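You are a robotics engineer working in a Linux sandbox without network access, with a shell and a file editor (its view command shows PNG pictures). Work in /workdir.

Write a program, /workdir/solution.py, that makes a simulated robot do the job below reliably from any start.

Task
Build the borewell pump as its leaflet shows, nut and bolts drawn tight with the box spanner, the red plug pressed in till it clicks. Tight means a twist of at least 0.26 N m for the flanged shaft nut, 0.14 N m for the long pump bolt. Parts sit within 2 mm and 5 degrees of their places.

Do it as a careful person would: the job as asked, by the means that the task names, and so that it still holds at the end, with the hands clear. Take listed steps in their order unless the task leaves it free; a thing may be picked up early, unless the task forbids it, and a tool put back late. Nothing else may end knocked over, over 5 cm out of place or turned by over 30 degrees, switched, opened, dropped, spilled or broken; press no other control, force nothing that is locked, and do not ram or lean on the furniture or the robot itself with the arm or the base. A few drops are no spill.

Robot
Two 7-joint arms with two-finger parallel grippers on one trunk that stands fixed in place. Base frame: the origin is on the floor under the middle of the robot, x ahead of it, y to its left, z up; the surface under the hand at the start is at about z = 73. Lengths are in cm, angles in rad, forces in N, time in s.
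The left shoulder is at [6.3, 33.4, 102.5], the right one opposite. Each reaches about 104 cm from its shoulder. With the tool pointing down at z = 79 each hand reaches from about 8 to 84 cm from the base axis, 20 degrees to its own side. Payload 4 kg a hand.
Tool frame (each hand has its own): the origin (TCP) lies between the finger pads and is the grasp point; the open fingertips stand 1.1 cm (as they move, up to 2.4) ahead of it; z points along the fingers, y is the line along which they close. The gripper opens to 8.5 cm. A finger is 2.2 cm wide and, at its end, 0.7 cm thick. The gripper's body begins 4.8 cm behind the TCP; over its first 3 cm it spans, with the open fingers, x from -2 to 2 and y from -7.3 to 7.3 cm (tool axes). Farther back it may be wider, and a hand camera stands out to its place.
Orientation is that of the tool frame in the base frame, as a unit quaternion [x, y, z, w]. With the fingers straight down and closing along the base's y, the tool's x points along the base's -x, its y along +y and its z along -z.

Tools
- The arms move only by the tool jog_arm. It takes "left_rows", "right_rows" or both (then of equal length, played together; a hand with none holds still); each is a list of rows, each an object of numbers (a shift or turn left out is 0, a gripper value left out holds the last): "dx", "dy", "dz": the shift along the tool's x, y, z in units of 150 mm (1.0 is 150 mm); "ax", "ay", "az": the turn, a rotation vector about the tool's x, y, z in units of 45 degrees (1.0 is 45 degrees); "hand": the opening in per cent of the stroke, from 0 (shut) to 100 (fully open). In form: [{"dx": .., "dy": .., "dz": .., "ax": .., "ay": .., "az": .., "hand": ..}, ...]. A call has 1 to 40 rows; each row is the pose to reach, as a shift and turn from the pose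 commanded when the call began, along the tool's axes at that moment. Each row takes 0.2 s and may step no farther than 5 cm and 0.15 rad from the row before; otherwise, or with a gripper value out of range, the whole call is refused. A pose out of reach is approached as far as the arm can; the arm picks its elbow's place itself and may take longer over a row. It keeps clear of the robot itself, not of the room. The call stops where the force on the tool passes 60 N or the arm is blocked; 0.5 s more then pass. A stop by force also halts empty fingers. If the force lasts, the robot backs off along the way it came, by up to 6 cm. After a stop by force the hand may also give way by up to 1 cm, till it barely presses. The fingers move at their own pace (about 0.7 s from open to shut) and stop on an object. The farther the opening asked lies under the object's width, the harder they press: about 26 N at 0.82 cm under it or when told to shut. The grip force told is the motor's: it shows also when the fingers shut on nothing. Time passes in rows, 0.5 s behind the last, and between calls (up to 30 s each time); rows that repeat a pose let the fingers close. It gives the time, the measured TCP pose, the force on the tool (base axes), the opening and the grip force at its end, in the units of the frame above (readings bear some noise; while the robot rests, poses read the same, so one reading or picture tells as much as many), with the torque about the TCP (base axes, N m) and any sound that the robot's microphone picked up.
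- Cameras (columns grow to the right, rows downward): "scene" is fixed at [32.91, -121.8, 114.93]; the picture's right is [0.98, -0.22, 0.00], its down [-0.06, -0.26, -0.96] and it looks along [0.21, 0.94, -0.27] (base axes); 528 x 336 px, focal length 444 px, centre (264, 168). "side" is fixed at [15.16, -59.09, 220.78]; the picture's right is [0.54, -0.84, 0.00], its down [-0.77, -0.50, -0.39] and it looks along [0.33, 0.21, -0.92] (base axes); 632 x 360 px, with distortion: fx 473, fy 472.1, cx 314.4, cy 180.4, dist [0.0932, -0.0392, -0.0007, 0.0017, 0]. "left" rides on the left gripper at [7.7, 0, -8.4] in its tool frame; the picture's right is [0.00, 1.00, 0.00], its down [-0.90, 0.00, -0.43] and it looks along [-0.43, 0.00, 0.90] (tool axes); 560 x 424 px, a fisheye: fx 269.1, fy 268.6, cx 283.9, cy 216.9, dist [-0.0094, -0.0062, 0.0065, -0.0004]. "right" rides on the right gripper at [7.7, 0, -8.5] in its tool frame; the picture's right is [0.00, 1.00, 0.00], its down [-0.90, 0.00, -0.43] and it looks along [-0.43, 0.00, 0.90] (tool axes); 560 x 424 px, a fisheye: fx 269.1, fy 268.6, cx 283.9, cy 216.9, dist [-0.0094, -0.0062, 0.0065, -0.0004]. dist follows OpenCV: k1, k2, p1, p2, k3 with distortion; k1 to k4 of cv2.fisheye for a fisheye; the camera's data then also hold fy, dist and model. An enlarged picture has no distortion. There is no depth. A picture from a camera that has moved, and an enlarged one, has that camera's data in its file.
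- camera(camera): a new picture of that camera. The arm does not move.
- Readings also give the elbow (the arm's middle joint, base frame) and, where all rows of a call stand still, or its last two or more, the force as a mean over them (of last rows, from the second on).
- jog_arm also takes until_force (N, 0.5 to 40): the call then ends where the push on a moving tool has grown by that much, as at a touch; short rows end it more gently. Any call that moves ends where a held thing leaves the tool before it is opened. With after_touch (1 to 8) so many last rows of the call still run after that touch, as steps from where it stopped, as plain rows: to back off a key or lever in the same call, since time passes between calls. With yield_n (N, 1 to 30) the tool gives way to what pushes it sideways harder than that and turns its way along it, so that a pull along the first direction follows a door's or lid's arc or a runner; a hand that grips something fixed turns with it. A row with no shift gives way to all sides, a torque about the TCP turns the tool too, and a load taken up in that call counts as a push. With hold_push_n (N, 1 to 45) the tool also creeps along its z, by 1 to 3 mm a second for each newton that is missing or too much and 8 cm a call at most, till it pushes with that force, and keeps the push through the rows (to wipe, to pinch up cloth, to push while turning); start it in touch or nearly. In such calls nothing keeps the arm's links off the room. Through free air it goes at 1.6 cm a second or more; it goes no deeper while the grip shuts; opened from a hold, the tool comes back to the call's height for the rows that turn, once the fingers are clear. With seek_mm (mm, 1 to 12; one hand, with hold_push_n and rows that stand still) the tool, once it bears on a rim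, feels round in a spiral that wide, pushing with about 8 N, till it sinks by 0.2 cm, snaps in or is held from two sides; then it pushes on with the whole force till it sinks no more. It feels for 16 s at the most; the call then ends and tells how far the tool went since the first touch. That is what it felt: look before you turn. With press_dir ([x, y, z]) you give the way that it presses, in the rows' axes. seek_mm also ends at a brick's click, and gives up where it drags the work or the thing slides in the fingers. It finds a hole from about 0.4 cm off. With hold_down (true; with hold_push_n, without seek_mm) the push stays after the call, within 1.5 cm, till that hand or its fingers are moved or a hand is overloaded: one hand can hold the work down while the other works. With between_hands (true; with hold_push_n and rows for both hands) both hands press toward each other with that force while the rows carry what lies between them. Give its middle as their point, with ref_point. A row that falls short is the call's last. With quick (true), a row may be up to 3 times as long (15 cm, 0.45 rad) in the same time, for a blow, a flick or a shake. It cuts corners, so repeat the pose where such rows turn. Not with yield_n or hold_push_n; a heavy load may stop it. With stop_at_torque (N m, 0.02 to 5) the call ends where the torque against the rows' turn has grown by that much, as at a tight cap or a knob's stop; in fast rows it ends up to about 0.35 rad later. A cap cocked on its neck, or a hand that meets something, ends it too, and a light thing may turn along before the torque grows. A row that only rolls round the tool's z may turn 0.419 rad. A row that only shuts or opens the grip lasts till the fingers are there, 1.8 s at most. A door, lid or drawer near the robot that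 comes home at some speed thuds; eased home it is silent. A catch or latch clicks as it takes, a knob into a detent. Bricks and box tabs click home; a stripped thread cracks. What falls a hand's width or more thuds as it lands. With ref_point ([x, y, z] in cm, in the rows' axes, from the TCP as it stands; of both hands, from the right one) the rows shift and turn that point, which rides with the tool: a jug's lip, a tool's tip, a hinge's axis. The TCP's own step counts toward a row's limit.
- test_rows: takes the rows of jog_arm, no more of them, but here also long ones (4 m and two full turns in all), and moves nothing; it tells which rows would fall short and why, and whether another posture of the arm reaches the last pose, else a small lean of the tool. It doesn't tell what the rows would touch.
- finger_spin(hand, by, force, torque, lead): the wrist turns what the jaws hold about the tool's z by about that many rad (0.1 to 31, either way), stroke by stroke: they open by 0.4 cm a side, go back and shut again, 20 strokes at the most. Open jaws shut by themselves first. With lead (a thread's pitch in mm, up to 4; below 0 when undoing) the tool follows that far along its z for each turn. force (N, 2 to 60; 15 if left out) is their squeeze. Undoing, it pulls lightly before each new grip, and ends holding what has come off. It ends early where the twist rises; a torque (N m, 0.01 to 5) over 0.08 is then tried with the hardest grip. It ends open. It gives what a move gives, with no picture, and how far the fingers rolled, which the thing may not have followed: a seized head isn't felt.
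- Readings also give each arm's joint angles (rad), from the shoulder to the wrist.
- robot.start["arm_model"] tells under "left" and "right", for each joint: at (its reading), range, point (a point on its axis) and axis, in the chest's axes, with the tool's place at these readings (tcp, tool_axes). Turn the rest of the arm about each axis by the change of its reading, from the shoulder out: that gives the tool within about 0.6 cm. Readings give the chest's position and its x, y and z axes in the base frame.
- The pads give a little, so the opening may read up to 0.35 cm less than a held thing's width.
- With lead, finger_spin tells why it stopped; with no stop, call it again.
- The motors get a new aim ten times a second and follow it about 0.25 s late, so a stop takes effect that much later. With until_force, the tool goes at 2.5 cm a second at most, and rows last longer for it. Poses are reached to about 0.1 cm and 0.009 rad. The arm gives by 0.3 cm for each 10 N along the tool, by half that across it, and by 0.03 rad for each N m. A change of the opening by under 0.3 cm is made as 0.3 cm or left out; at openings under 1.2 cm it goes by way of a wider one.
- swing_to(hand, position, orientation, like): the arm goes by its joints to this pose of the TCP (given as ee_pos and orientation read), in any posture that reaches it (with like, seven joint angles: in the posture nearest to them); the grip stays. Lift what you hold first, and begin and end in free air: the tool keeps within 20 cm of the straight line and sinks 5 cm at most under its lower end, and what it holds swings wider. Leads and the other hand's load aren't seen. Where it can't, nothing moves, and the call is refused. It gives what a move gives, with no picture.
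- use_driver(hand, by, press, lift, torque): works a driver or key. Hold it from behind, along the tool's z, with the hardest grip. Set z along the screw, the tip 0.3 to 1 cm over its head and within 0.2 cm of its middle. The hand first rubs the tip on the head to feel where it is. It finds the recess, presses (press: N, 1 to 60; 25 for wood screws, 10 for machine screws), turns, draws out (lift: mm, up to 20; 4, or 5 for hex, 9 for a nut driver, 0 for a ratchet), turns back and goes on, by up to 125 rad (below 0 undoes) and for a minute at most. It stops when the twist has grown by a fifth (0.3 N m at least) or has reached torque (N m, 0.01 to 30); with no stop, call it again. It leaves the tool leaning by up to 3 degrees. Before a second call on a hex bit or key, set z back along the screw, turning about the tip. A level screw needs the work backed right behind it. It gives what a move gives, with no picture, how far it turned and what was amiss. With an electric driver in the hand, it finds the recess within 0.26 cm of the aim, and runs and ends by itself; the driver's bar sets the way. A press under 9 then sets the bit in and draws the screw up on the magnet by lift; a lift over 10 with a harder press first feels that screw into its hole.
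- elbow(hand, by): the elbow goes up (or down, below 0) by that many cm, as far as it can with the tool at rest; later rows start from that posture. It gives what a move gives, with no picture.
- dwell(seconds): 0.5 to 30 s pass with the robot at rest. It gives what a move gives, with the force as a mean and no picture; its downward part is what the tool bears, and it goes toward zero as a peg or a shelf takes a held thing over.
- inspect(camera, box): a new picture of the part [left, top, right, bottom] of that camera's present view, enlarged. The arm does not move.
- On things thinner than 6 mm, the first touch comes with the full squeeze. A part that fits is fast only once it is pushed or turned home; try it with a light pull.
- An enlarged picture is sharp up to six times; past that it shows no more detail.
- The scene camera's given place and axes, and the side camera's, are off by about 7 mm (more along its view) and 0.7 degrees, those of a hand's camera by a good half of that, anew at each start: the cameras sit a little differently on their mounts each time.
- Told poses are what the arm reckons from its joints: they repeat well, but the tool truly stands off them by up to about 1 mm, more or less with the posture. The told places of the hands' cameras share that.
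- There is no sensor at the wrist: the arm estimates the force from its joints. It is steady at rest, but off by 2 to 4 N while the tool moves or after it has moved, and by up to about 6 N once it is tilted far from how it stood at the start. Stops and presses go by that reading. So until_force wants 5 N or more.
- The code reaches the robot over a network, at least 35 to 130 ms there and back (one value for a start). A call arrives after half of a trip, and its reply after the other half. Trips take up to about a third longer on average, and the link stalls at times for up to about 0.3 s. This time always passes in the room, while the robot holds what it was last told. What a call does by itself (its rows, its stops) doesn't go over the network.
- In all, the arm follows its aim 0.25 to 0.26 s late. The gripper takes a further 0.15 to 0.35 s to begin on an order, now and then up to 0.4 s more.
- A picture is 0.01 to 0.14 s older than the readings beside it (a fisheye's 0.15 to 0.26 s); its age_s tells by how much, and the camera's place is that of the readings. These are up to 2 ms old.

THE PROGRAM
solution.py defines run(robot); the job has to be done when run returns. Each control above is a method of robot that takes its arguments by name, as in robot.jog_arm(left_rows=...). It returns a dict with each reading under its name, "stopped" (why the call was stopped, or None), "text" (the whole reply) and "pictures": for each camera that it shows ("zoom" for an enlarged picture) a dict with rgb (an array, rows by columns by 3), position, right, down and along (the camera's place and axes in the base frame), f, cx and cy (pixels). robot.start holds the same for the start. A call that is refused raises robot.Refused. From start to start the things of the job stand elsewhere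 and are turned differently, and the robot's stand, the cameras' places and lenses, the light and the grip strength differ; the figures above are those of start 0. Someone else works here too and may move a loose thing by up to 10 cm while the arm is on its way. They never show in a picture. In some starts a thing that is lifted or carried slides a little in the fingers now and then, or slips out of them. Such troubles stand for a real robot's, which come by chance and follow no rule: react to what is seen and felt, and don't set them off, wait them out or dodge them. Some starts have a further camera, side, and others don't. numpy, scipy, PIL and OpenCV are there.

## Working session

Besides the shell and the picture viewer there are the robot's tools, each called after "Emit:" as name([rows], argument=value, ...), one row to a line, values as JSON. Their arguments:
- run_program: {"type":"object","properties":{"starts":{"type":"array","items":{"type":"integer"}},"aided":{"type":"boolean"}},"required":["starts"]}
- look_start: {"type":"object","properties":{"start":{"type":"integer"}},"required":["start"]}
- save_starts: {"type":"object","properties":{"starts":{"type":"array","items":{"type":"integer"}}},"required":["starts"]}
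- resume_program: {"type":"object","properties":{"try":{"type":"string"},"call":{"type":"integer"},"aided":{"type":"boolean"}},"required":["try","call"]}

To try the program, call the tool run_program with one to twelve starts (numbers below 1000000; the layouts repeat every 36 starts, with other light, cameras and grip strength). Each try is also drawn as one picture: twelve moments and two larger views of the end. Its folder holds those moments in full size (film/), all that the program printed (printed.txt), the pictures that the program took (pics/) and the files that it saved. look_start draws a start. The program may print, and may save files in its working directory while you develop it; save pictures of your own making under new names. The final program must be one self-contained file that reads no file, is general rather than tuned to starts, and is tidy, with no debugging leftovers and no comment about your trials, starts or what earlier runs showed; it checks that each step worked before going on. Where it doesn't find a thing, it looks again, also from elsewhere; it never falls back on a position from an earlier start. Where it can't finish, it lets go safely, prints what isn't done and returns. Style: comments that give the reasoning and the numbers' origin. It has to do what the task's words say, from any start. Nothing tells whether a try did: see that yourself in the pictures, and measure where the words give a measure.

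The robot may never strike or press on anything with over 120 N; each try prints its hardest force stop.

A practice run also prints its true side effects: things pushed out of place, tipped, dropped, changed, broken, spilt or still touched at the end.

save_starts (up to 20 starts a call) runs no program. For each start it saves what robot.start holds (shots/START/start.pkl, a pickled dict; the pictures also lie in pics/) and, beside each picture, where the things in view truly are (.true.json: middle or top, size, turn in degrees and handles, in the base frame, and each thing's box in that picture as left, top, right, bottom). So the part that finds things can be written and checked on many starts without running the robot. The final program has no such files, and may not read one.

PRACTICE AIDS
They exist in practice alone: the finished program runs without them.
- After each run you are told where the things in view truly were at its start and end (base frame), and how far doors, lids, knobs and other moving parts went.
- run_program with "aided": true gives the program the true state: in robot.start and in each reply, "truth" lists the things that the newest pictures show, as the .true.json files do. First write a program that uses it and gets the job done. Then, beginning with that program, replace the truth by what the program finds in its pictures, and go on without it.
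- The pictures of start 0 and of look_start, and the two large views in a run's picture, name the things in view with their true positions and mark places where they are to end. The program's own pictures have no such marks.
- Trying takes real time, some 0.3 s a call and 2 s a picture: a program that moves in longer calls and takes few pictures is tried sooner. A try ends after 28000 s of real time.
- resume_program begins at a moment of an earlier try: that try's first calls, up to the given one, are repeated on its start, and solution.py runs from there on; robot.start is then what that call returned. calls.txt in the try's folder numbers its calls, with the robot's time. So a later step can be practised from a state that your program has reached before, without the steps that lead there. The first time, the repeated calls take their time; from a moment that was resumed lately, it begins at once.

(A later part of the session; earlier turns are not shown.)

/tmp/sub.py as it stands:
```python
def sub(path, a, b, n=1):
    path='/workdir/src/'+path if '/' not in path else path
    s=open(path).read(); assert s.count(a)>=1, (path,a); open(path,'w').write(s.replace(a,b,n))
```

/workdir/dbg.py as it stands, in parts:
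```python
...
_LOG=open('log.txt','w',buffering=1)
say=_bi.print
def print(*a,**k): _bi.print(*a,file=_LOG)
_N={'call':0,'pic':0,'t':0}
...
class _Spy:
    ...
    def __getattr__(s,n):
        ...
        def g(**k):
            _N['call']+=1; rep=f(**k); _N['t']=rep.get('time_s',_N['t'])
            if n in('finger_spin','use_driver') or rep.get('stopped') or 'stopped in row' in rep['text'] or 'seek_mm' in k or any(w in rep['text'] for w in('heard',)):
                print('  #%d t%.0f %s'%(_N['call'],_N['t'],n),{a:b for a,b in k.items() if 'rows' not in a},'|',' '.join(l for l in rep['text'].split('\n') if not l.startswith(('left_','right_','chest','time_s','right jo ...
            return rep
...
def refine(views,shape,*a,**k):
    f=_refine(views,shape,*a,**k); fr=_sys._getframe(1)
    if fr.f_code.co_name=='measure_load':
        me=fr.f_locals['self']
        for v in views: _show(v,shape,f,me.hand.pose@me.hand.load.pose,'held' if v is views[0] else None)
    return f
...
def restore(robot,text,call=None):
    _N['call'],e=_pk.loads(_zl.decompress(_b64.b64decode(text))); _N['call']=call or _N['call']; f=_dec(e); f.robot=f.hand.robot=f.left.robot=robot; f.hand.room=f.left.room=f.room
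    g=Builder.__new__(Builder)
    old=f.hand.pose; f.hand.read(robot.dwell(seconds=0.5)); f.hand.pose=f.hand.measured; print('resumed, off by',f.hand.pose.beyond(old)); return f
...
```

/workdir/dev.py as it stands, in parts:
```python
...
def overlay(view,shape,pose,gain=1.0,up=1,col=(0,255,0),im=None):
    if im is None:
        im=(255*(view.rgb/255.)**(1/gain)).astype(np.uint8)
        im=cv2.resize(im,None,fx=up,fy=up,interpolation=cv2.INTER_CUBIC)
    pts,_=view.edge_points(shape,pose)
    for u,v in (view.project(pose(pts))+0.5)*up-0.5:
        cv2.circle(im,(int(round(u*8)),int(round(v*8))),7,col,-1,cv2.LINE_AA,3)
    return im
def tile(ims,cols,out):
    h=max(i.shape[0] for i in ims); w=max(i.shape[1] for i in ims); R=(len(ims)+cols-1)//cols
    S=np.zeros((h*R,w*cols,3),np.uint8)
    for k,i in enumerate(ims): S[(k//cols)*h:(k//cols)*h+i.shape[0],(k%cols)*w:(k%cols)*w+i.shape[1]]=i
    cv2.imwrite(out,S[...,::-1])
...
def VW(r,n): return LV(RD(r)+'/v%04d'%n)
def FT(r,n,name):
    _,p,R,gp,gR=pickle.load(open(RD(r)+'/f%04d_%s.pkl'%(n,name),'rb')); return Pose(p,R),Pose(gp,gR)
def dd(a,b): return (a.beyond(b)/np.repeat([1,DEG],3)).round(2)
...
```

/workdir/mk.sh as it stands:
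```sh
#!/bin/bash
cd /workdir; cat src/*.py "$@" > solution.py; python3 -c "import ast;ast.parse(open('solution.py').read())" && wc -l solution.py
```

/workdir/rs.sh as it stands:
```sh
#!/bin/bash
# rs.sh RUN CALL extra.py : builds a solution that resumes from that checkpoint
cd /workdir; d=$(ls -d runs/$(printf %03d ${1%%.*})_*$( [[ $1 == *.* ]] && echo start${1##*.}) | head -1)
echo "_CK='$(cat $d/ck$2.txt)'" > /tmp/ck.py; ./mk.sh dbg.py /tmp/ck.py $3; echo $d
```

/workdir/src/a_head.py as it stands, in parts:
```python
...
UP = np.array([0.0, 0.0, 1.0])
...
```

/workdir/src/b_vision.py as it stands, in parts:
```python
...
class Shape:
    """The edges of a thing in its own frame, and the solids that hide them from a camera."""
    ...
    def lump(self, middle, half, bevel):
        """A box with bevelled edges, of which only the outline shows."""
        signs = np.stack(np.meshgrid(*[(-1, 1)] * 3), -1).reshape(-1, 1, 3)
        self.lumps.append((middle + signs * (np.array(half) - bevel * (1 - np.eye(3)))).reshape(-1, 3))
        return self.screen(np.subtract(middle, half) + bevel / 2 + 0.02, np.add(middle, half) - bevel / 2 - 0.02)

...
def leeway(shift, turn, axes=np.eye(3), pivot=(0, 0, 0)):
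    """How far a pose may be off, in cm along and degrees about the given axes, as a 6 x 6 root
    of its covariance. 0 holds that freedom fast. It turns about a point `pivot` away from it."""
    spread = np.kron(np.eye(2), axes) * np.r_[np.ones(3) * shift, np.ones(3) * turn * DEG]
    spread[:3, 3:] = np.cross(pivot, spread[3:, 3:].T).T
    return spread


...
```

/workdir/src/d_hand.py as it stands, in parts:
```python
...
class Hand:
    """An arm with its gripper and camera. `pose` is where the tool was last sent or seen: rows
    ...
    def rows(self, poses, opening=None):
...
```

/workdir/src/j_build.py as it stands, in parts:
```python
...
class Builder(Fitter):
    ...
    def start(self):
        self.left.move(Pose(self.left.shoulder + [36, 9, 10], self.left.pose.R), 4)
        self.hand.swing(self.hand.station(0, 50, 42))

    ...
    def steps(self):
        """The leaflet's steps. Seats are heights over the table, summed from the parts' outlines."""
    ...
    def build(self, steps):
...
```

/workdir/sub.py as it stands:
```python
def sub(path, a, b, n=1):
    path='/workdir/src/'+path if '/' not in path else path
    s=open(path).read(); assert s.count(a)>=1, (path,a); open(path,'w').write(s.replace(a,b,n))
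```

View /workdir/v/a.png

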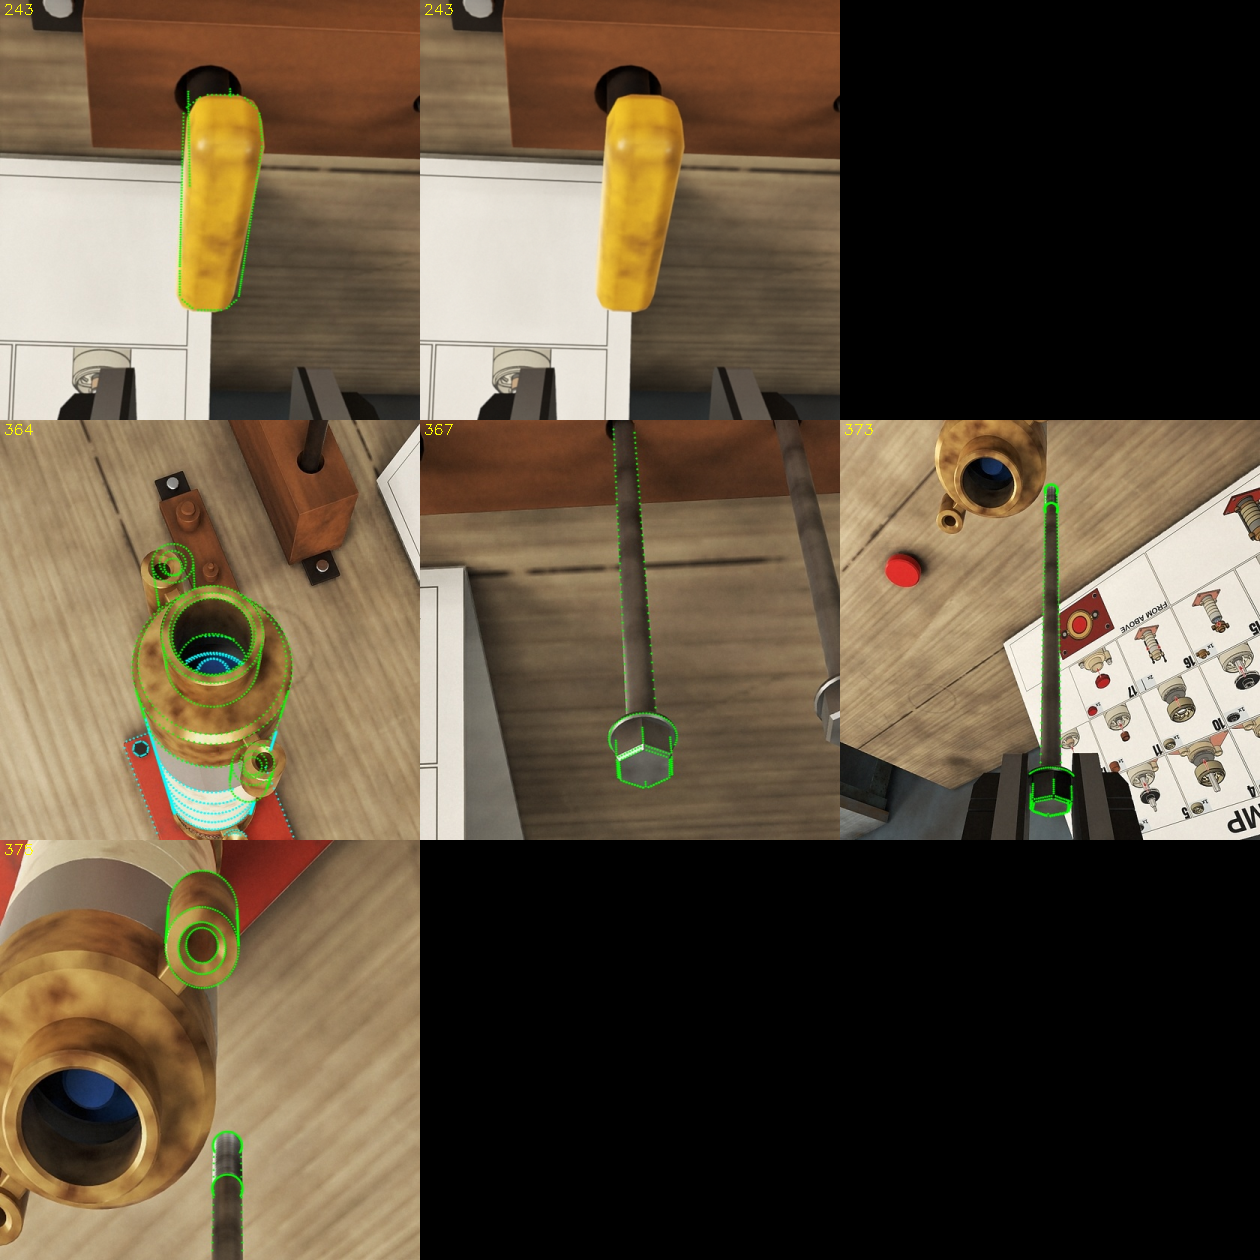

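```bash
cd /workdir && python3 - <<'E'
from sub import sub
sub('/workdir/dbg.py', '''            if n in('finger_spin','use_driver')''', '''            if n in('jog_arm','swing_to','elbow'):
                sd='left' if 'left_rows' in k or k.get('hand')=='left' else 'right'
                _J.write('%d %s %s %d %s\\n'%(_N['call'],sd,n,len(k.get(sd+'_rows',[])),' '.join('%.3f'%v for key in('ee_pos','orientation','joint angles','elbow') for v in rep[sd+'_'+key])))
            if n in('finger_spin','use_driver')''')
sub('/workdir/dbg.py', '''say=_bi.print''', '''_J=open('joints.txt','w',buffering=1)
say=_bi.print''')
E
cat > ex10.py <<'E'

_fol=Hand.follow
def _fol2(s,poses,*a,**k):
    if len(poses)>6 and not k:
        idx=np.unique(np.linspace(0,len(poses)-1,min(40,len(poses))).astype(int))
        t=_time.time(); r=s.robot.test_rows(**s.rows([poses[i] for i in idx]))
        print('TEST',s.side,len(poses),{k:v for k,v in r.items() if k!='text'},repr(r['text']),'%.2f'%(_time.time()-t))
        ok=True
        for i in range(0,len(poses),4): ok=ok and _fol(s,poses[i:i+4],*a,**k)
        return ok
    return _fol(s,poses,*a,**k)
Hand.follow=_fol2
@guarded
def run(robot):
    f=restore(robot,_CK); print(robot.start['arm_model'] if 'arm_model' in robot.start else None); print(f.hand.joints)
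    f.build(f.steps()[10:11]); say('DONE')
E
./rs.sh 51.0 234 ex10.py
```

```text
1900 solution.py
runs/051_start0
```

Emit:
resume_program(try="051_start0", call=234)

```text
start 0: the program ran to its end; ended at 668 s after 68 calls; force stops 0; side effects: none; picture: runs/052_start0/film.png
truly, at the start (base frame, cm): fibre thrust washer middle [63.7, -3.8, 74.7], turned -90.0 degrees; black stage impeller middle [40.2, -0.5, 74.0], turned -94.0 degrees; cream diffuser bowl middle [57.6, -49.4, 74.2], turned 7.0 degrees; black stage impeller middle [38.3, -24.7, 74.0], turned 118.0 degrees; cream diffuser bowl middle [39.7, -43.2, 74.2], turned 95.0 degrees; black stage impeller middle [42.0, -15.7, 74.0], turned 62.0 degrees; cream diffuser bowl middle [49.1, -42.6, 74.2], turned 105.0 degrees; black stage impeller middle [47.3, -4.3, 74.0], turned -80.0 degrees; cream diffuser bowl middle [74.3, -61.6, 74.2], turned 61.0 degrees; bronze shaft sleeve middle [79.2, 6.7, 73.6], turned 149.0 degrees; grey valve body middle [70.8, -27.1, 74.9], turned 45.0 degrees; blue valve poppet middle [53.1, 9.6, 74.3], turned 50.0 degrees; brass discharge head middle [67.9, -44.1, 75.1], turned 58.0 degrees; flanged shaft nut middle [63.7, -8.5, 74.7], turned -90.0 degrees; long pump bolt middle [71.8, 4.5, 81.7], turned -90.0 degrees; long pump bolt middle [72.2, 0.4, 81.7], turned -90.0 degrees
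truly, at the end (base frame, cm): fibre thrust washer middle [57.5, -25.0, 77.4], turned 11.0 degrees; black stage impeller middle [57.5, -25.0, 82.6], turned -149.0 degrees; cream diffuser bowl middle [57.5, -25.0, 82.8], turned 31.0 degrees; black stage impeller middle [57.5, -25.0, 78.6], turned 92.0 degrees; cream diffuser bowl middle [57.5, -25.0, 78.8], turned 120.0 degrees; black stage impeller middle [57.5, -25.0, 80.6], turned 31.0 degrees; cream diffuser bowl middle [57.5, -25.0, 80.8], turned 135.0 degrees; black stage impeller middle [57.5, -25.0, 84.6], turned -89.0 degrees; cream diffuser bowl middle [57.5, -25.0, 84.8], turned 91.0 degrees; bronze shaft sleeve middle [79.1, 15.3, 73.6], turned 153.0 degrees; grey valve body middle [70.8, -27.1, 74.9], turned 45.0 degrees; blue valve poppet middle [53.1, 9.6, 74.3], turned 50.0 degrees; brass discharge head middle [67.9, -44.1, 75.1], turned 58.0 degrees; flanged shaft nut middle [63.7, -8.5, 74.7], turned -90.0 degrees; long pump bolt middle [71.8, 4.5, 81.7], turned -90.0 degrees; long pump bolt middle [72.2, 0.4, 81.7], turned -90.0 degrees
EXC Trouble('the arm is held up on its way')
```

```bash
cd /workdir && grep -a TEST runs/052_start0/log.txt | cut -c1-700 | (head -1; tail -2); python3 -c "
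import pickle,numpy as np
s=pickle.load(open('shots/0/start.pkl','rb'));print(s['arm_model']['right'])"; awk '$2=="right"{printf "%s p %.0f %.0f %.0f  q %.2f %.2f %.2f %.2f %.2f %.2f %.2f  el %.0f %.0f %.0f\n",$1,$5,$6,$7,$12,$13,$14,$15,$16,$17,$18,$19,$20,$21}' runs/052_start0/joints.txt
```

```text
TEST right 29 {'stopped': None, 'every row is in reach': '', 'pictures': {}} 'every row is in reach' 0.32
{'at': [-0.98786, 0.67282, -1.74254, 1.56992, 0.66654, 1.67761, 2.42182], 'range': [[-3.05433, 3.05433], [-2.19911, 2.19911], [-3.05433, 3.05433], [0.03491, 2.53073], [-3.05433, 3.05433], [-2.04204, 2.04204], [-3.05433, 3.05433]], 'point': [[6.0, -33.0, -12.84], [5.55, -33.3, 0.0], [12.24, -44.59, 16.45], [19.09, -55.19, 33.3], [34.35, -41.21, 35.92], [42.27, -34.28, 37.06], [42.28, -34.27, 20.31]], 'axis': [[0.0, 0.0, 1.0], [0.8348, 0.5505, 0.0], [-0.3431, 0.5202, -0.7821], [-0.5669, 0.5493, 0.614], [-0.7493, -0.6535, -0.1072], [-0.6573, 0.7537, -0.0009], [-0.001, 0.0004, 1.0]], 'slides': [False, False, False, False, False, False, False], 'tcp': [42.29, -34.28, 6.11], 'tool_axes': [[-1.0, 0.0026, -0.001], [0.0026, 1.0, -0.0004], [0.001, -0.0004, -1.0]]}
237 p 55 -33 91  q -1.00 0.90 -1.21 1.72 0.47 0.83 0.92  el 23 -61 129
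238 p 59 -27 91  q -0.77 0.83 -1.09 1.71 0.47 0.70 0.69  el 27 -55 131
239 p 63 -20 91  q -0.52 0.79 -0.94 1.62 0.46 0.65 0.46  el 31 -48 132
240 p 66 -13 91  q -0.26 0.80 -0.81 1.49 0.50 0.66 0.22  el 35 -42 132
241 p 70 -7 92  q -0.02 0.84 -0.67 1.28 0.51 0.74 0.02  el 37 -34 131
242 p 74 0 93  q 0.20 0.94 -0.57 0.98 0.52 0.89 -0.12  el 39 -27 128
243 p 77 5 93  q 0.36 1.07 -0.50 0.64 0.51 1.07 -0.18  el 41 -21 123
244 p 77 5 91  q 0.36 1.08 -0.50 0.66 0.52 1.04 -0.19  el 41 -21 123
248 p 75 6 92  q 0.38 0.94 -0.41 0.99 0.61 0.78 -0.50  el 38 -21 128
249 p 71 6 93  q 0.78 0.79 0.15 1.36 0.76 0.41 -1.18  el 28 -12 132
250 p 68 7 92  q 1.19 0.91 0.63 1.49 0.88 0.33 -1.73  el 19 -2 128
251 p 68 7 88  q 1.23 1.00 0.70 1.50 0.88 0.26 -1.81  el 19 0 125
255 p 66 3 89  q 1.25 0.93 0.79 1.66 0.92 0.10 -1.80  el 17 -1 127
256 p 63 -4 91  q 1.28 0.82 0.96 1.90 1.02 -0.18 -1.74  el 16 -3 131
257 p 61 -11 93  q 1.22 0.67 1.05 2.07 1.12 -0.36 -1.57  el 16 -8 135
258 p 58 -18 95  q 1.08 0.49 1.08 2.16 1.39 -0.46 -1.52  el 16 -16 139
259 p 55 -25 97  q 0.94 0.35 1.14 2.17 1.75 -0.60 -1.55  el 16 -21 142
260 p 53 -31 99  q 0.78 0.28 1.21 2.12 2.02 -0.79 -1.54  el 15 -25 143
261 p 50 -38 101  q 0.58 0.28 1.26 2.00 2.20 -1.04 -1.46  el 17 -27 143
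262 p 47 -45 103  q 0.31 0.33 1.23 1.85 2.29 -1.28 -1.31  el 20 -30 142
263 p 45 -51 104  q 0.12 0.39 1.19 1.74 2.33 -1.42 -1.20  el 22 -32 141
264 p 45 -51 104  q 0.12 0.39 1.19 1.74 2.34 -1.42 -1.20  el 22 -32 141
289 p 47 -47 103  q 0.25 0.37 1.22 1.78 2.31 -1.36 -1.27  el 22 -30 142
290 p 50 -41 101  q 0.47 0.37 1.22 1.88 2.25 -1.18 -1.42  el 21 -27 142
291 p 54 -34 99  q 0.65 0.42 1.21 1.93 2.15 -1.04 -1.54  el 21 -23 141
292 p 57 -27 97  q 0.77 0.50 1.16 1.92 2.04 -0.93 -1.68  el 21 -19 139
293 p 61 -20 94  q 0.88 0.62 1.12 1.87 1.93 -0.85 -1.81  el 23 -15 136
294 p 64 -13 93  q 0.96 0.73 1.10 1.74 1.91 -0.81 -2.04  el 23 -10 133
295 p 67 -7 93  q 1.02 0.84 1.11 1.56 1.94 -0.82 -2.31  el 23 -6 130
296 p 71 0 93  q 1.05 0.97 1.15 1.33 1.99 -0.86 -2.59  el 24 -3 126
297 p 74 7 93  q 1.02 1.11 1.20 1.03 2.04 -0.95 -2.90  el 27 -1 121
298 p 76 11 90  q 1.00 1.38 1.69 0.79 1.59 -1.19 -3.07  el 29 1 110
299 p 76 11 91  q 1.00 1.38 1.72 0.78 1.57 -1.22 -3.06  el 29 1 110
301 p 76 12 91  q 1.00 1.37 1.69 0.78 1.60 -1.20 -3.06  el 29 1 110
302 p 76 12 92  q 1.00 1.37 1.74 0.78 1.56 -1.23 -3.06  el 29 1 110
```

```bash
cd /workdir && grep -a TEST runs/052_start0/log.txt | cut -c1-900 | tail -3; grep -a -c TEST runs/052_start0/log.txt; grep -an "elbow" runs/*/printed.txt | head -3;  awk '$2=="left"{printf "%s p %.0f %.0f %.0f  q %.2f %.2f %.2f %.2f %.2f %.2f %.2f  el %.0f %.0f %.0f\n",$1,$5,$6,$7,$12,$13,$14,$15,$16,$17,$18,$19,$20,$21}' runs/052_start0/joints.txt | sed -n '1~3p'
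```

```text
TEST left 35 {'stopped': None, 'every row is in reach': '', 'pictures': {}} 'every row is in reach' 0.14
TEST right 46 {'stopped': None, 'right hand would fall short': 'row 35, 36, 37, 38, 39, 40 (row 35: joint 7 at its end (1 is at the shoulder); short by 0.9 cm and 0.0 rad; another posture of the arm reaches the last pose)', 'pictures': {}} 'right hand would fall short: row 35, 36, 37, 38, 39, 40 (row 35: joint 7 at its end (1 is at the shoulder); short by 0.9 cm and 0.0 rad; another posture of the arm reaches the last pose)' 0.47
TEST right 11 {'stopped': None, 'right hand would fall short': 'row 3, 4, 5, 6, 7, 8, 9, 10, 11 (row 3: joint 7 at its end (1 is at the shoulder); short by 0.7 cm and 0.0 rad; another posture of the arm reaches the last pose)', 'pictures': {}} 'right hand would fall short: row 3, 4, 5, 6, 7, 8, 9, 10, 11 (row 3: joint 7 at its end (1 is at the shoulder); short by 0.7 cm and 0.0 rad; another posture of the arm reaches the last pose)' 0.12
7
runs/002_start3/printed.txt:13:left_elbow: [24.2, 16.61, 136.7]
runs/002_start3/printed.txt:21:right_elbow: [24.1, -47.0, 137.8]
runs/002_start3/printed.txt:25:dict_keys(['stopped', 'text', 'time_s', 'left_ee_pos', 'left_orientation', 'left_force', 'left_wrist_torque', 'left_gripper_width', 'left_grip_force', 'left_joint angles', 'left_elbow', 'right_ee_pos', 'right_orientation', 'right_force', 'right_wrist_torque', 'right_gripper_width', 'right_grip_force', 'right_joint angles', 'right_elbow', "right joints allow a turn about the tool's z of", 'chest position', 'chest axes', 'truth', 'pictures']) dict_keys([])
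265 p 46 51 104  q -1.22 0.32 -0.65 1.67 -0.27 1.11 1.41  el 10 45 143
269 p 56 36 96  q -0.67 0.53 -0.55 1.62 -0.16 0.92 0.76  el 22 46 139
272 p 69 19 90  q -0.24 0.85 -0.43 1.25 -0.24 0.92 0.28  el 36 41 130
275 p 79 4 85  q 0.01 1.20 -0.40 0.75 -0.35 0.96 -0.01  el 45 33 118
279 p 79 14 81  q -0.15 1.24 -0.43 0.81 -0.35 0.97 0.15  el 45 39 116
282 p 65 29 88  q -0.45 0.83 -0.48 1.38 -0.18 0.89 0.49  el 33 47 131
285 p 52 45 100  q -0.94 0.43 -0.62 1.64 -0.17 1.02 1.03  el 16 47 141
```

```bash
cd /workdir && sed -n '80,200p' dev.py | head -60; grep -a "examine SPANNER" runs/05*/log.txt runs/04*/log.txt | cut -c1-120
```

```text
def tri(*obs):
    A=0;b=0
    for v,uv in obs:
        d=ray(v,uv); M=np.eye(3)-np.outer(d,d); A=A+M; b=b+M@v.cam.p
    return np.linalg.solve(A,b)
def onz(v,uv,z):
    d=ray(v,uv); return v.cam.p+d*(z-v.cam.p[2])/d[2]
def LV(f):
    d=pickle.load(open(f if f.endswith('.pkl') else f+'.pkl','rb')); v=View.__new__(View); v.screen=None; v.__dict__.update(d); v.soft={}; v.fields={}
    for k in ('told','cam','tool'):
        if d[k] is not None: setattr(v,k,Pose(*d[k]))
    return v
def truth(k):
    T={}
    for f in glob.glob('/workdir/shots/%d/pics/*.true.json'%k):
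        for t in json.load(open(f))['things']: T[(t['name'],tuple(t['centre']))]=t
    return list(T.values())
def RD(r):
    r=str(r); return glob.glob('/workdir/runs/%03d_*%s'%(int(r.split('.')[0]),r.split('.')[1] if '.' in r else ''))[0]
def VW(r,n): return LV(RD(r)+'/v%04d'%n)
def FT(r,n,name):
    _,p,R,gp,gR=pickle.load(open(RD(r)+'/f%04d_%s.pkl'%(n,name),'rb')); return Pose(p,R),Pose(gp,gR)
def dd(a,b): return (a.beyond(b)/np.repeat([1,DEG],3)).round(2)
def CK(r,n):
    import base64,zlib
    K={k:v for k,v in globals().items() if isinstance(v,Kind)}
    def dec(x):
        if isinstance(x,list): return [dec(v) for v in x]
        if x[0]=='K': return K[x[1]]
        if x[0]=='V': return x[1]
        if x[0]=='S': return {dec(v) for v in x[1]}
        if x[0]=='D': return {dec(k):dec(v) for k,v in x[1]}
        c=globals()['Builder' if x[1]=='Fitter' else x[1]]; o=c.__new__(c); o.__dict__.update({k:dec(v) for k,v in x[2].items()}); return o
    f=dec(pickle.loads(zlib.decompress(base64.b64decode(open(RD(r)+'/ck%d.txt'%n).read())))[1]); f.hand.room=f.room
    if hasattr(f,'left'): f.left.room=f.room
    return f
def plan_map(f,out='/workdir/v/a.png',margin=0.0,extra=()):
    t=f.room.heights(margin,0)-f.room.table; im=cv2.applyColorMap(np.uint8(np.clip(np.sqrt(t)*55,0,255)),cv2.COLORMAP_TURBO)
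    px=lambda p:tuple(int(v) for v in np.rint((np.array(p[:2])-f.room.CORNER)/GRAIN))
    cv2.polylines(im,[np.int32((f.room.edge.reshape(-1,2)-f.room.CORNER)/GRAIN)],True,(255,255,255))
    for P in extra:
        for p in P: cv2.circle(im,px(p),0,(255,255,255))
    x0,y0=px((20,-90)); x1,y1=px((100,35)); cv2.imwrite(out,np.ascontiguousarray(im[y0:y1,x0:x1].transpose(1,0,2)[::-1,::-1]))
runs/051_start3/log.txt:  #243 examine SPANNER 0.31 d [-0.06  0.07 -0.    0.    0.   -0.99] sd [0.04 0.01 0.05 0.   0.  
runs/051_start4/log.txt:  #304 examine SPANNER 0.56 d [-0.04  0.01 -0.06  0.    0.    1.01] sd [0.03 0.01 0.04 0.   0.  
runs/051_start4/log.txt:  #451 examine SPANNER 0.64 d [-0.02 -0.11 -0.03  0.    0.   -0.17] sd [0.03 0.   0.03 0.   0.  
runs/051_start5/log.txt:  #274 examine SPANNER 0.44 d [-0.1  -0.01 -0.1   0.    0.   -2.23] sd [0.03 0.01 0.04 0.   0.  
runs/051_start6/log.txt:  #242 examine SPANNER 0.80 d [ 0.01 -0.06 -0.03  0.    0.    1.04] sd [0.03 0.   0.03 0.   0.  
runs/051_start6/log.txt:  #413 examine SPANNER 0.83 d [ 0.04 -0.07 -0.02  0.    0.   -0.08] sd [0.02 0.   0.03 0.   0.  
runs/051_start7/log.txt:  #236 examine SPANNER 0.51 d [ 0.01 -0.13 -0.17  0.    0.    1.  ] sd [0.04 0.   0.05 0.   0.  
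runs/051_start7/log.txt:  #381 examine SPANNER 0.64 d [ 0.06 -0.09 -0.08  0.    0.   -0.7 ] sd [0.03 0.   0.05 0.   0.  
runs/040_start7/log.txt:  #352 examine SPANNER 0.60 d [-0.04 -0.02 -0.01  0.    0.   -0.18] sd [0.03 0.   0.04 0.   0.  
runs/042_start7/log.txt:  #342 examine SPANNER 0.63 d [-0.01 -0.03 -0.06  0.    0.   -0.13] sd [0.03 0.   0.05 0.   0.  
runs/045_start7/log.txt:  #350 examine SPANNER 0.60 d [-0.05 -0.04 -0.01  0.    0.   -0.21] sd [0.03 0.   0.04 0.   0.  
runs/047_start3/log.txt:  #242 examine SPANNER 0.42 d [-0.08  0.05  0.03  0.    0.   -1.78] sd [0.03 0.01 0.04 0.   0.  
```

```bash
cd /workdir && cat > t7.py <<'E'
from dev import *
from scipy.optimize import minimize
C=[('51.3',243),('51.4',304),('51.4',451),('51.5',274),('51.6',242),('51.6',413),('51.7',236),('51.7',381),('47.3',242)]
V=[(VW(r,n),FT(r,n,'SPANNER')) for r,n in C]
rack={}
def mk(x): return Shape(0.1).lump((0,0,x[4]),x[:3],x[3])
def sc(x,tilt=2):
    s=mk(x); out=[]
    for v,(p,g) in V:
        f=refine([v],s,p,leeway([.2,.2,.02],[tilt,tilt,5],pivot=2*UP),0.12); out.append(f)
    return out
x0=np.array([3.2,.8,.9,.4,8.7])
print([round(f.score,2) for f in sc(x0,0)]); o=sc(x0); print([round(f.score,2) for f in o]); print([dd(f.pose,v[1][1]) for f,v in zip(o,V)][:4])
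r=minimize(lambda x:-np.mean([f.score for f in sc(np.r_[x,9.6-x[2]])]),x0[:4],method='Nelder-Mead',options=dict(maxfev=90,initial_simplex=np.vstack([x0[:4],x0[:4]+np.diag([-.1,-.05,-.08,.08])])))
print(r.x,r.fun); x=np.r_[r.x,9.6-r.x[2]]; o=sc(x); print([round(f.score,2) for f in o])
tile([cv2.resize(overlay(v,mk(x),f.pose),(400,400)) for f,(v,_) in list(zip(o,V))[:6]],3,'v/a.png')
E
python3 t7.py
```

```text
[0.47, 0.57, 0.65, 0.57, 0.82, 0.83, 0.6, 0.64, 0.43]
[0.59, 0.6, 0.66, 0.58, 0.83, 0.86, 0.59, 0.68, 0.69]
[array([ 0.05,  0.19, -0.  ,  1.04, -0.58, -3.14]), array([ 0.07,  0.03, -0.06,  0.12, -0.63,  1.  ]), array([ 0.08, -0.12, -0.03, -0.07, -0.58, -0.19]), array([-0.  , -0.06, -0.1 , -0.15, -0.54, -2.79])]
[3.208 0.773 0.893 0.353] -0.7698266170962237
[0.65, 0.82, 0.83, 0.81, 0.77, 0.82, 0.71, 0.77, 0.76]
```

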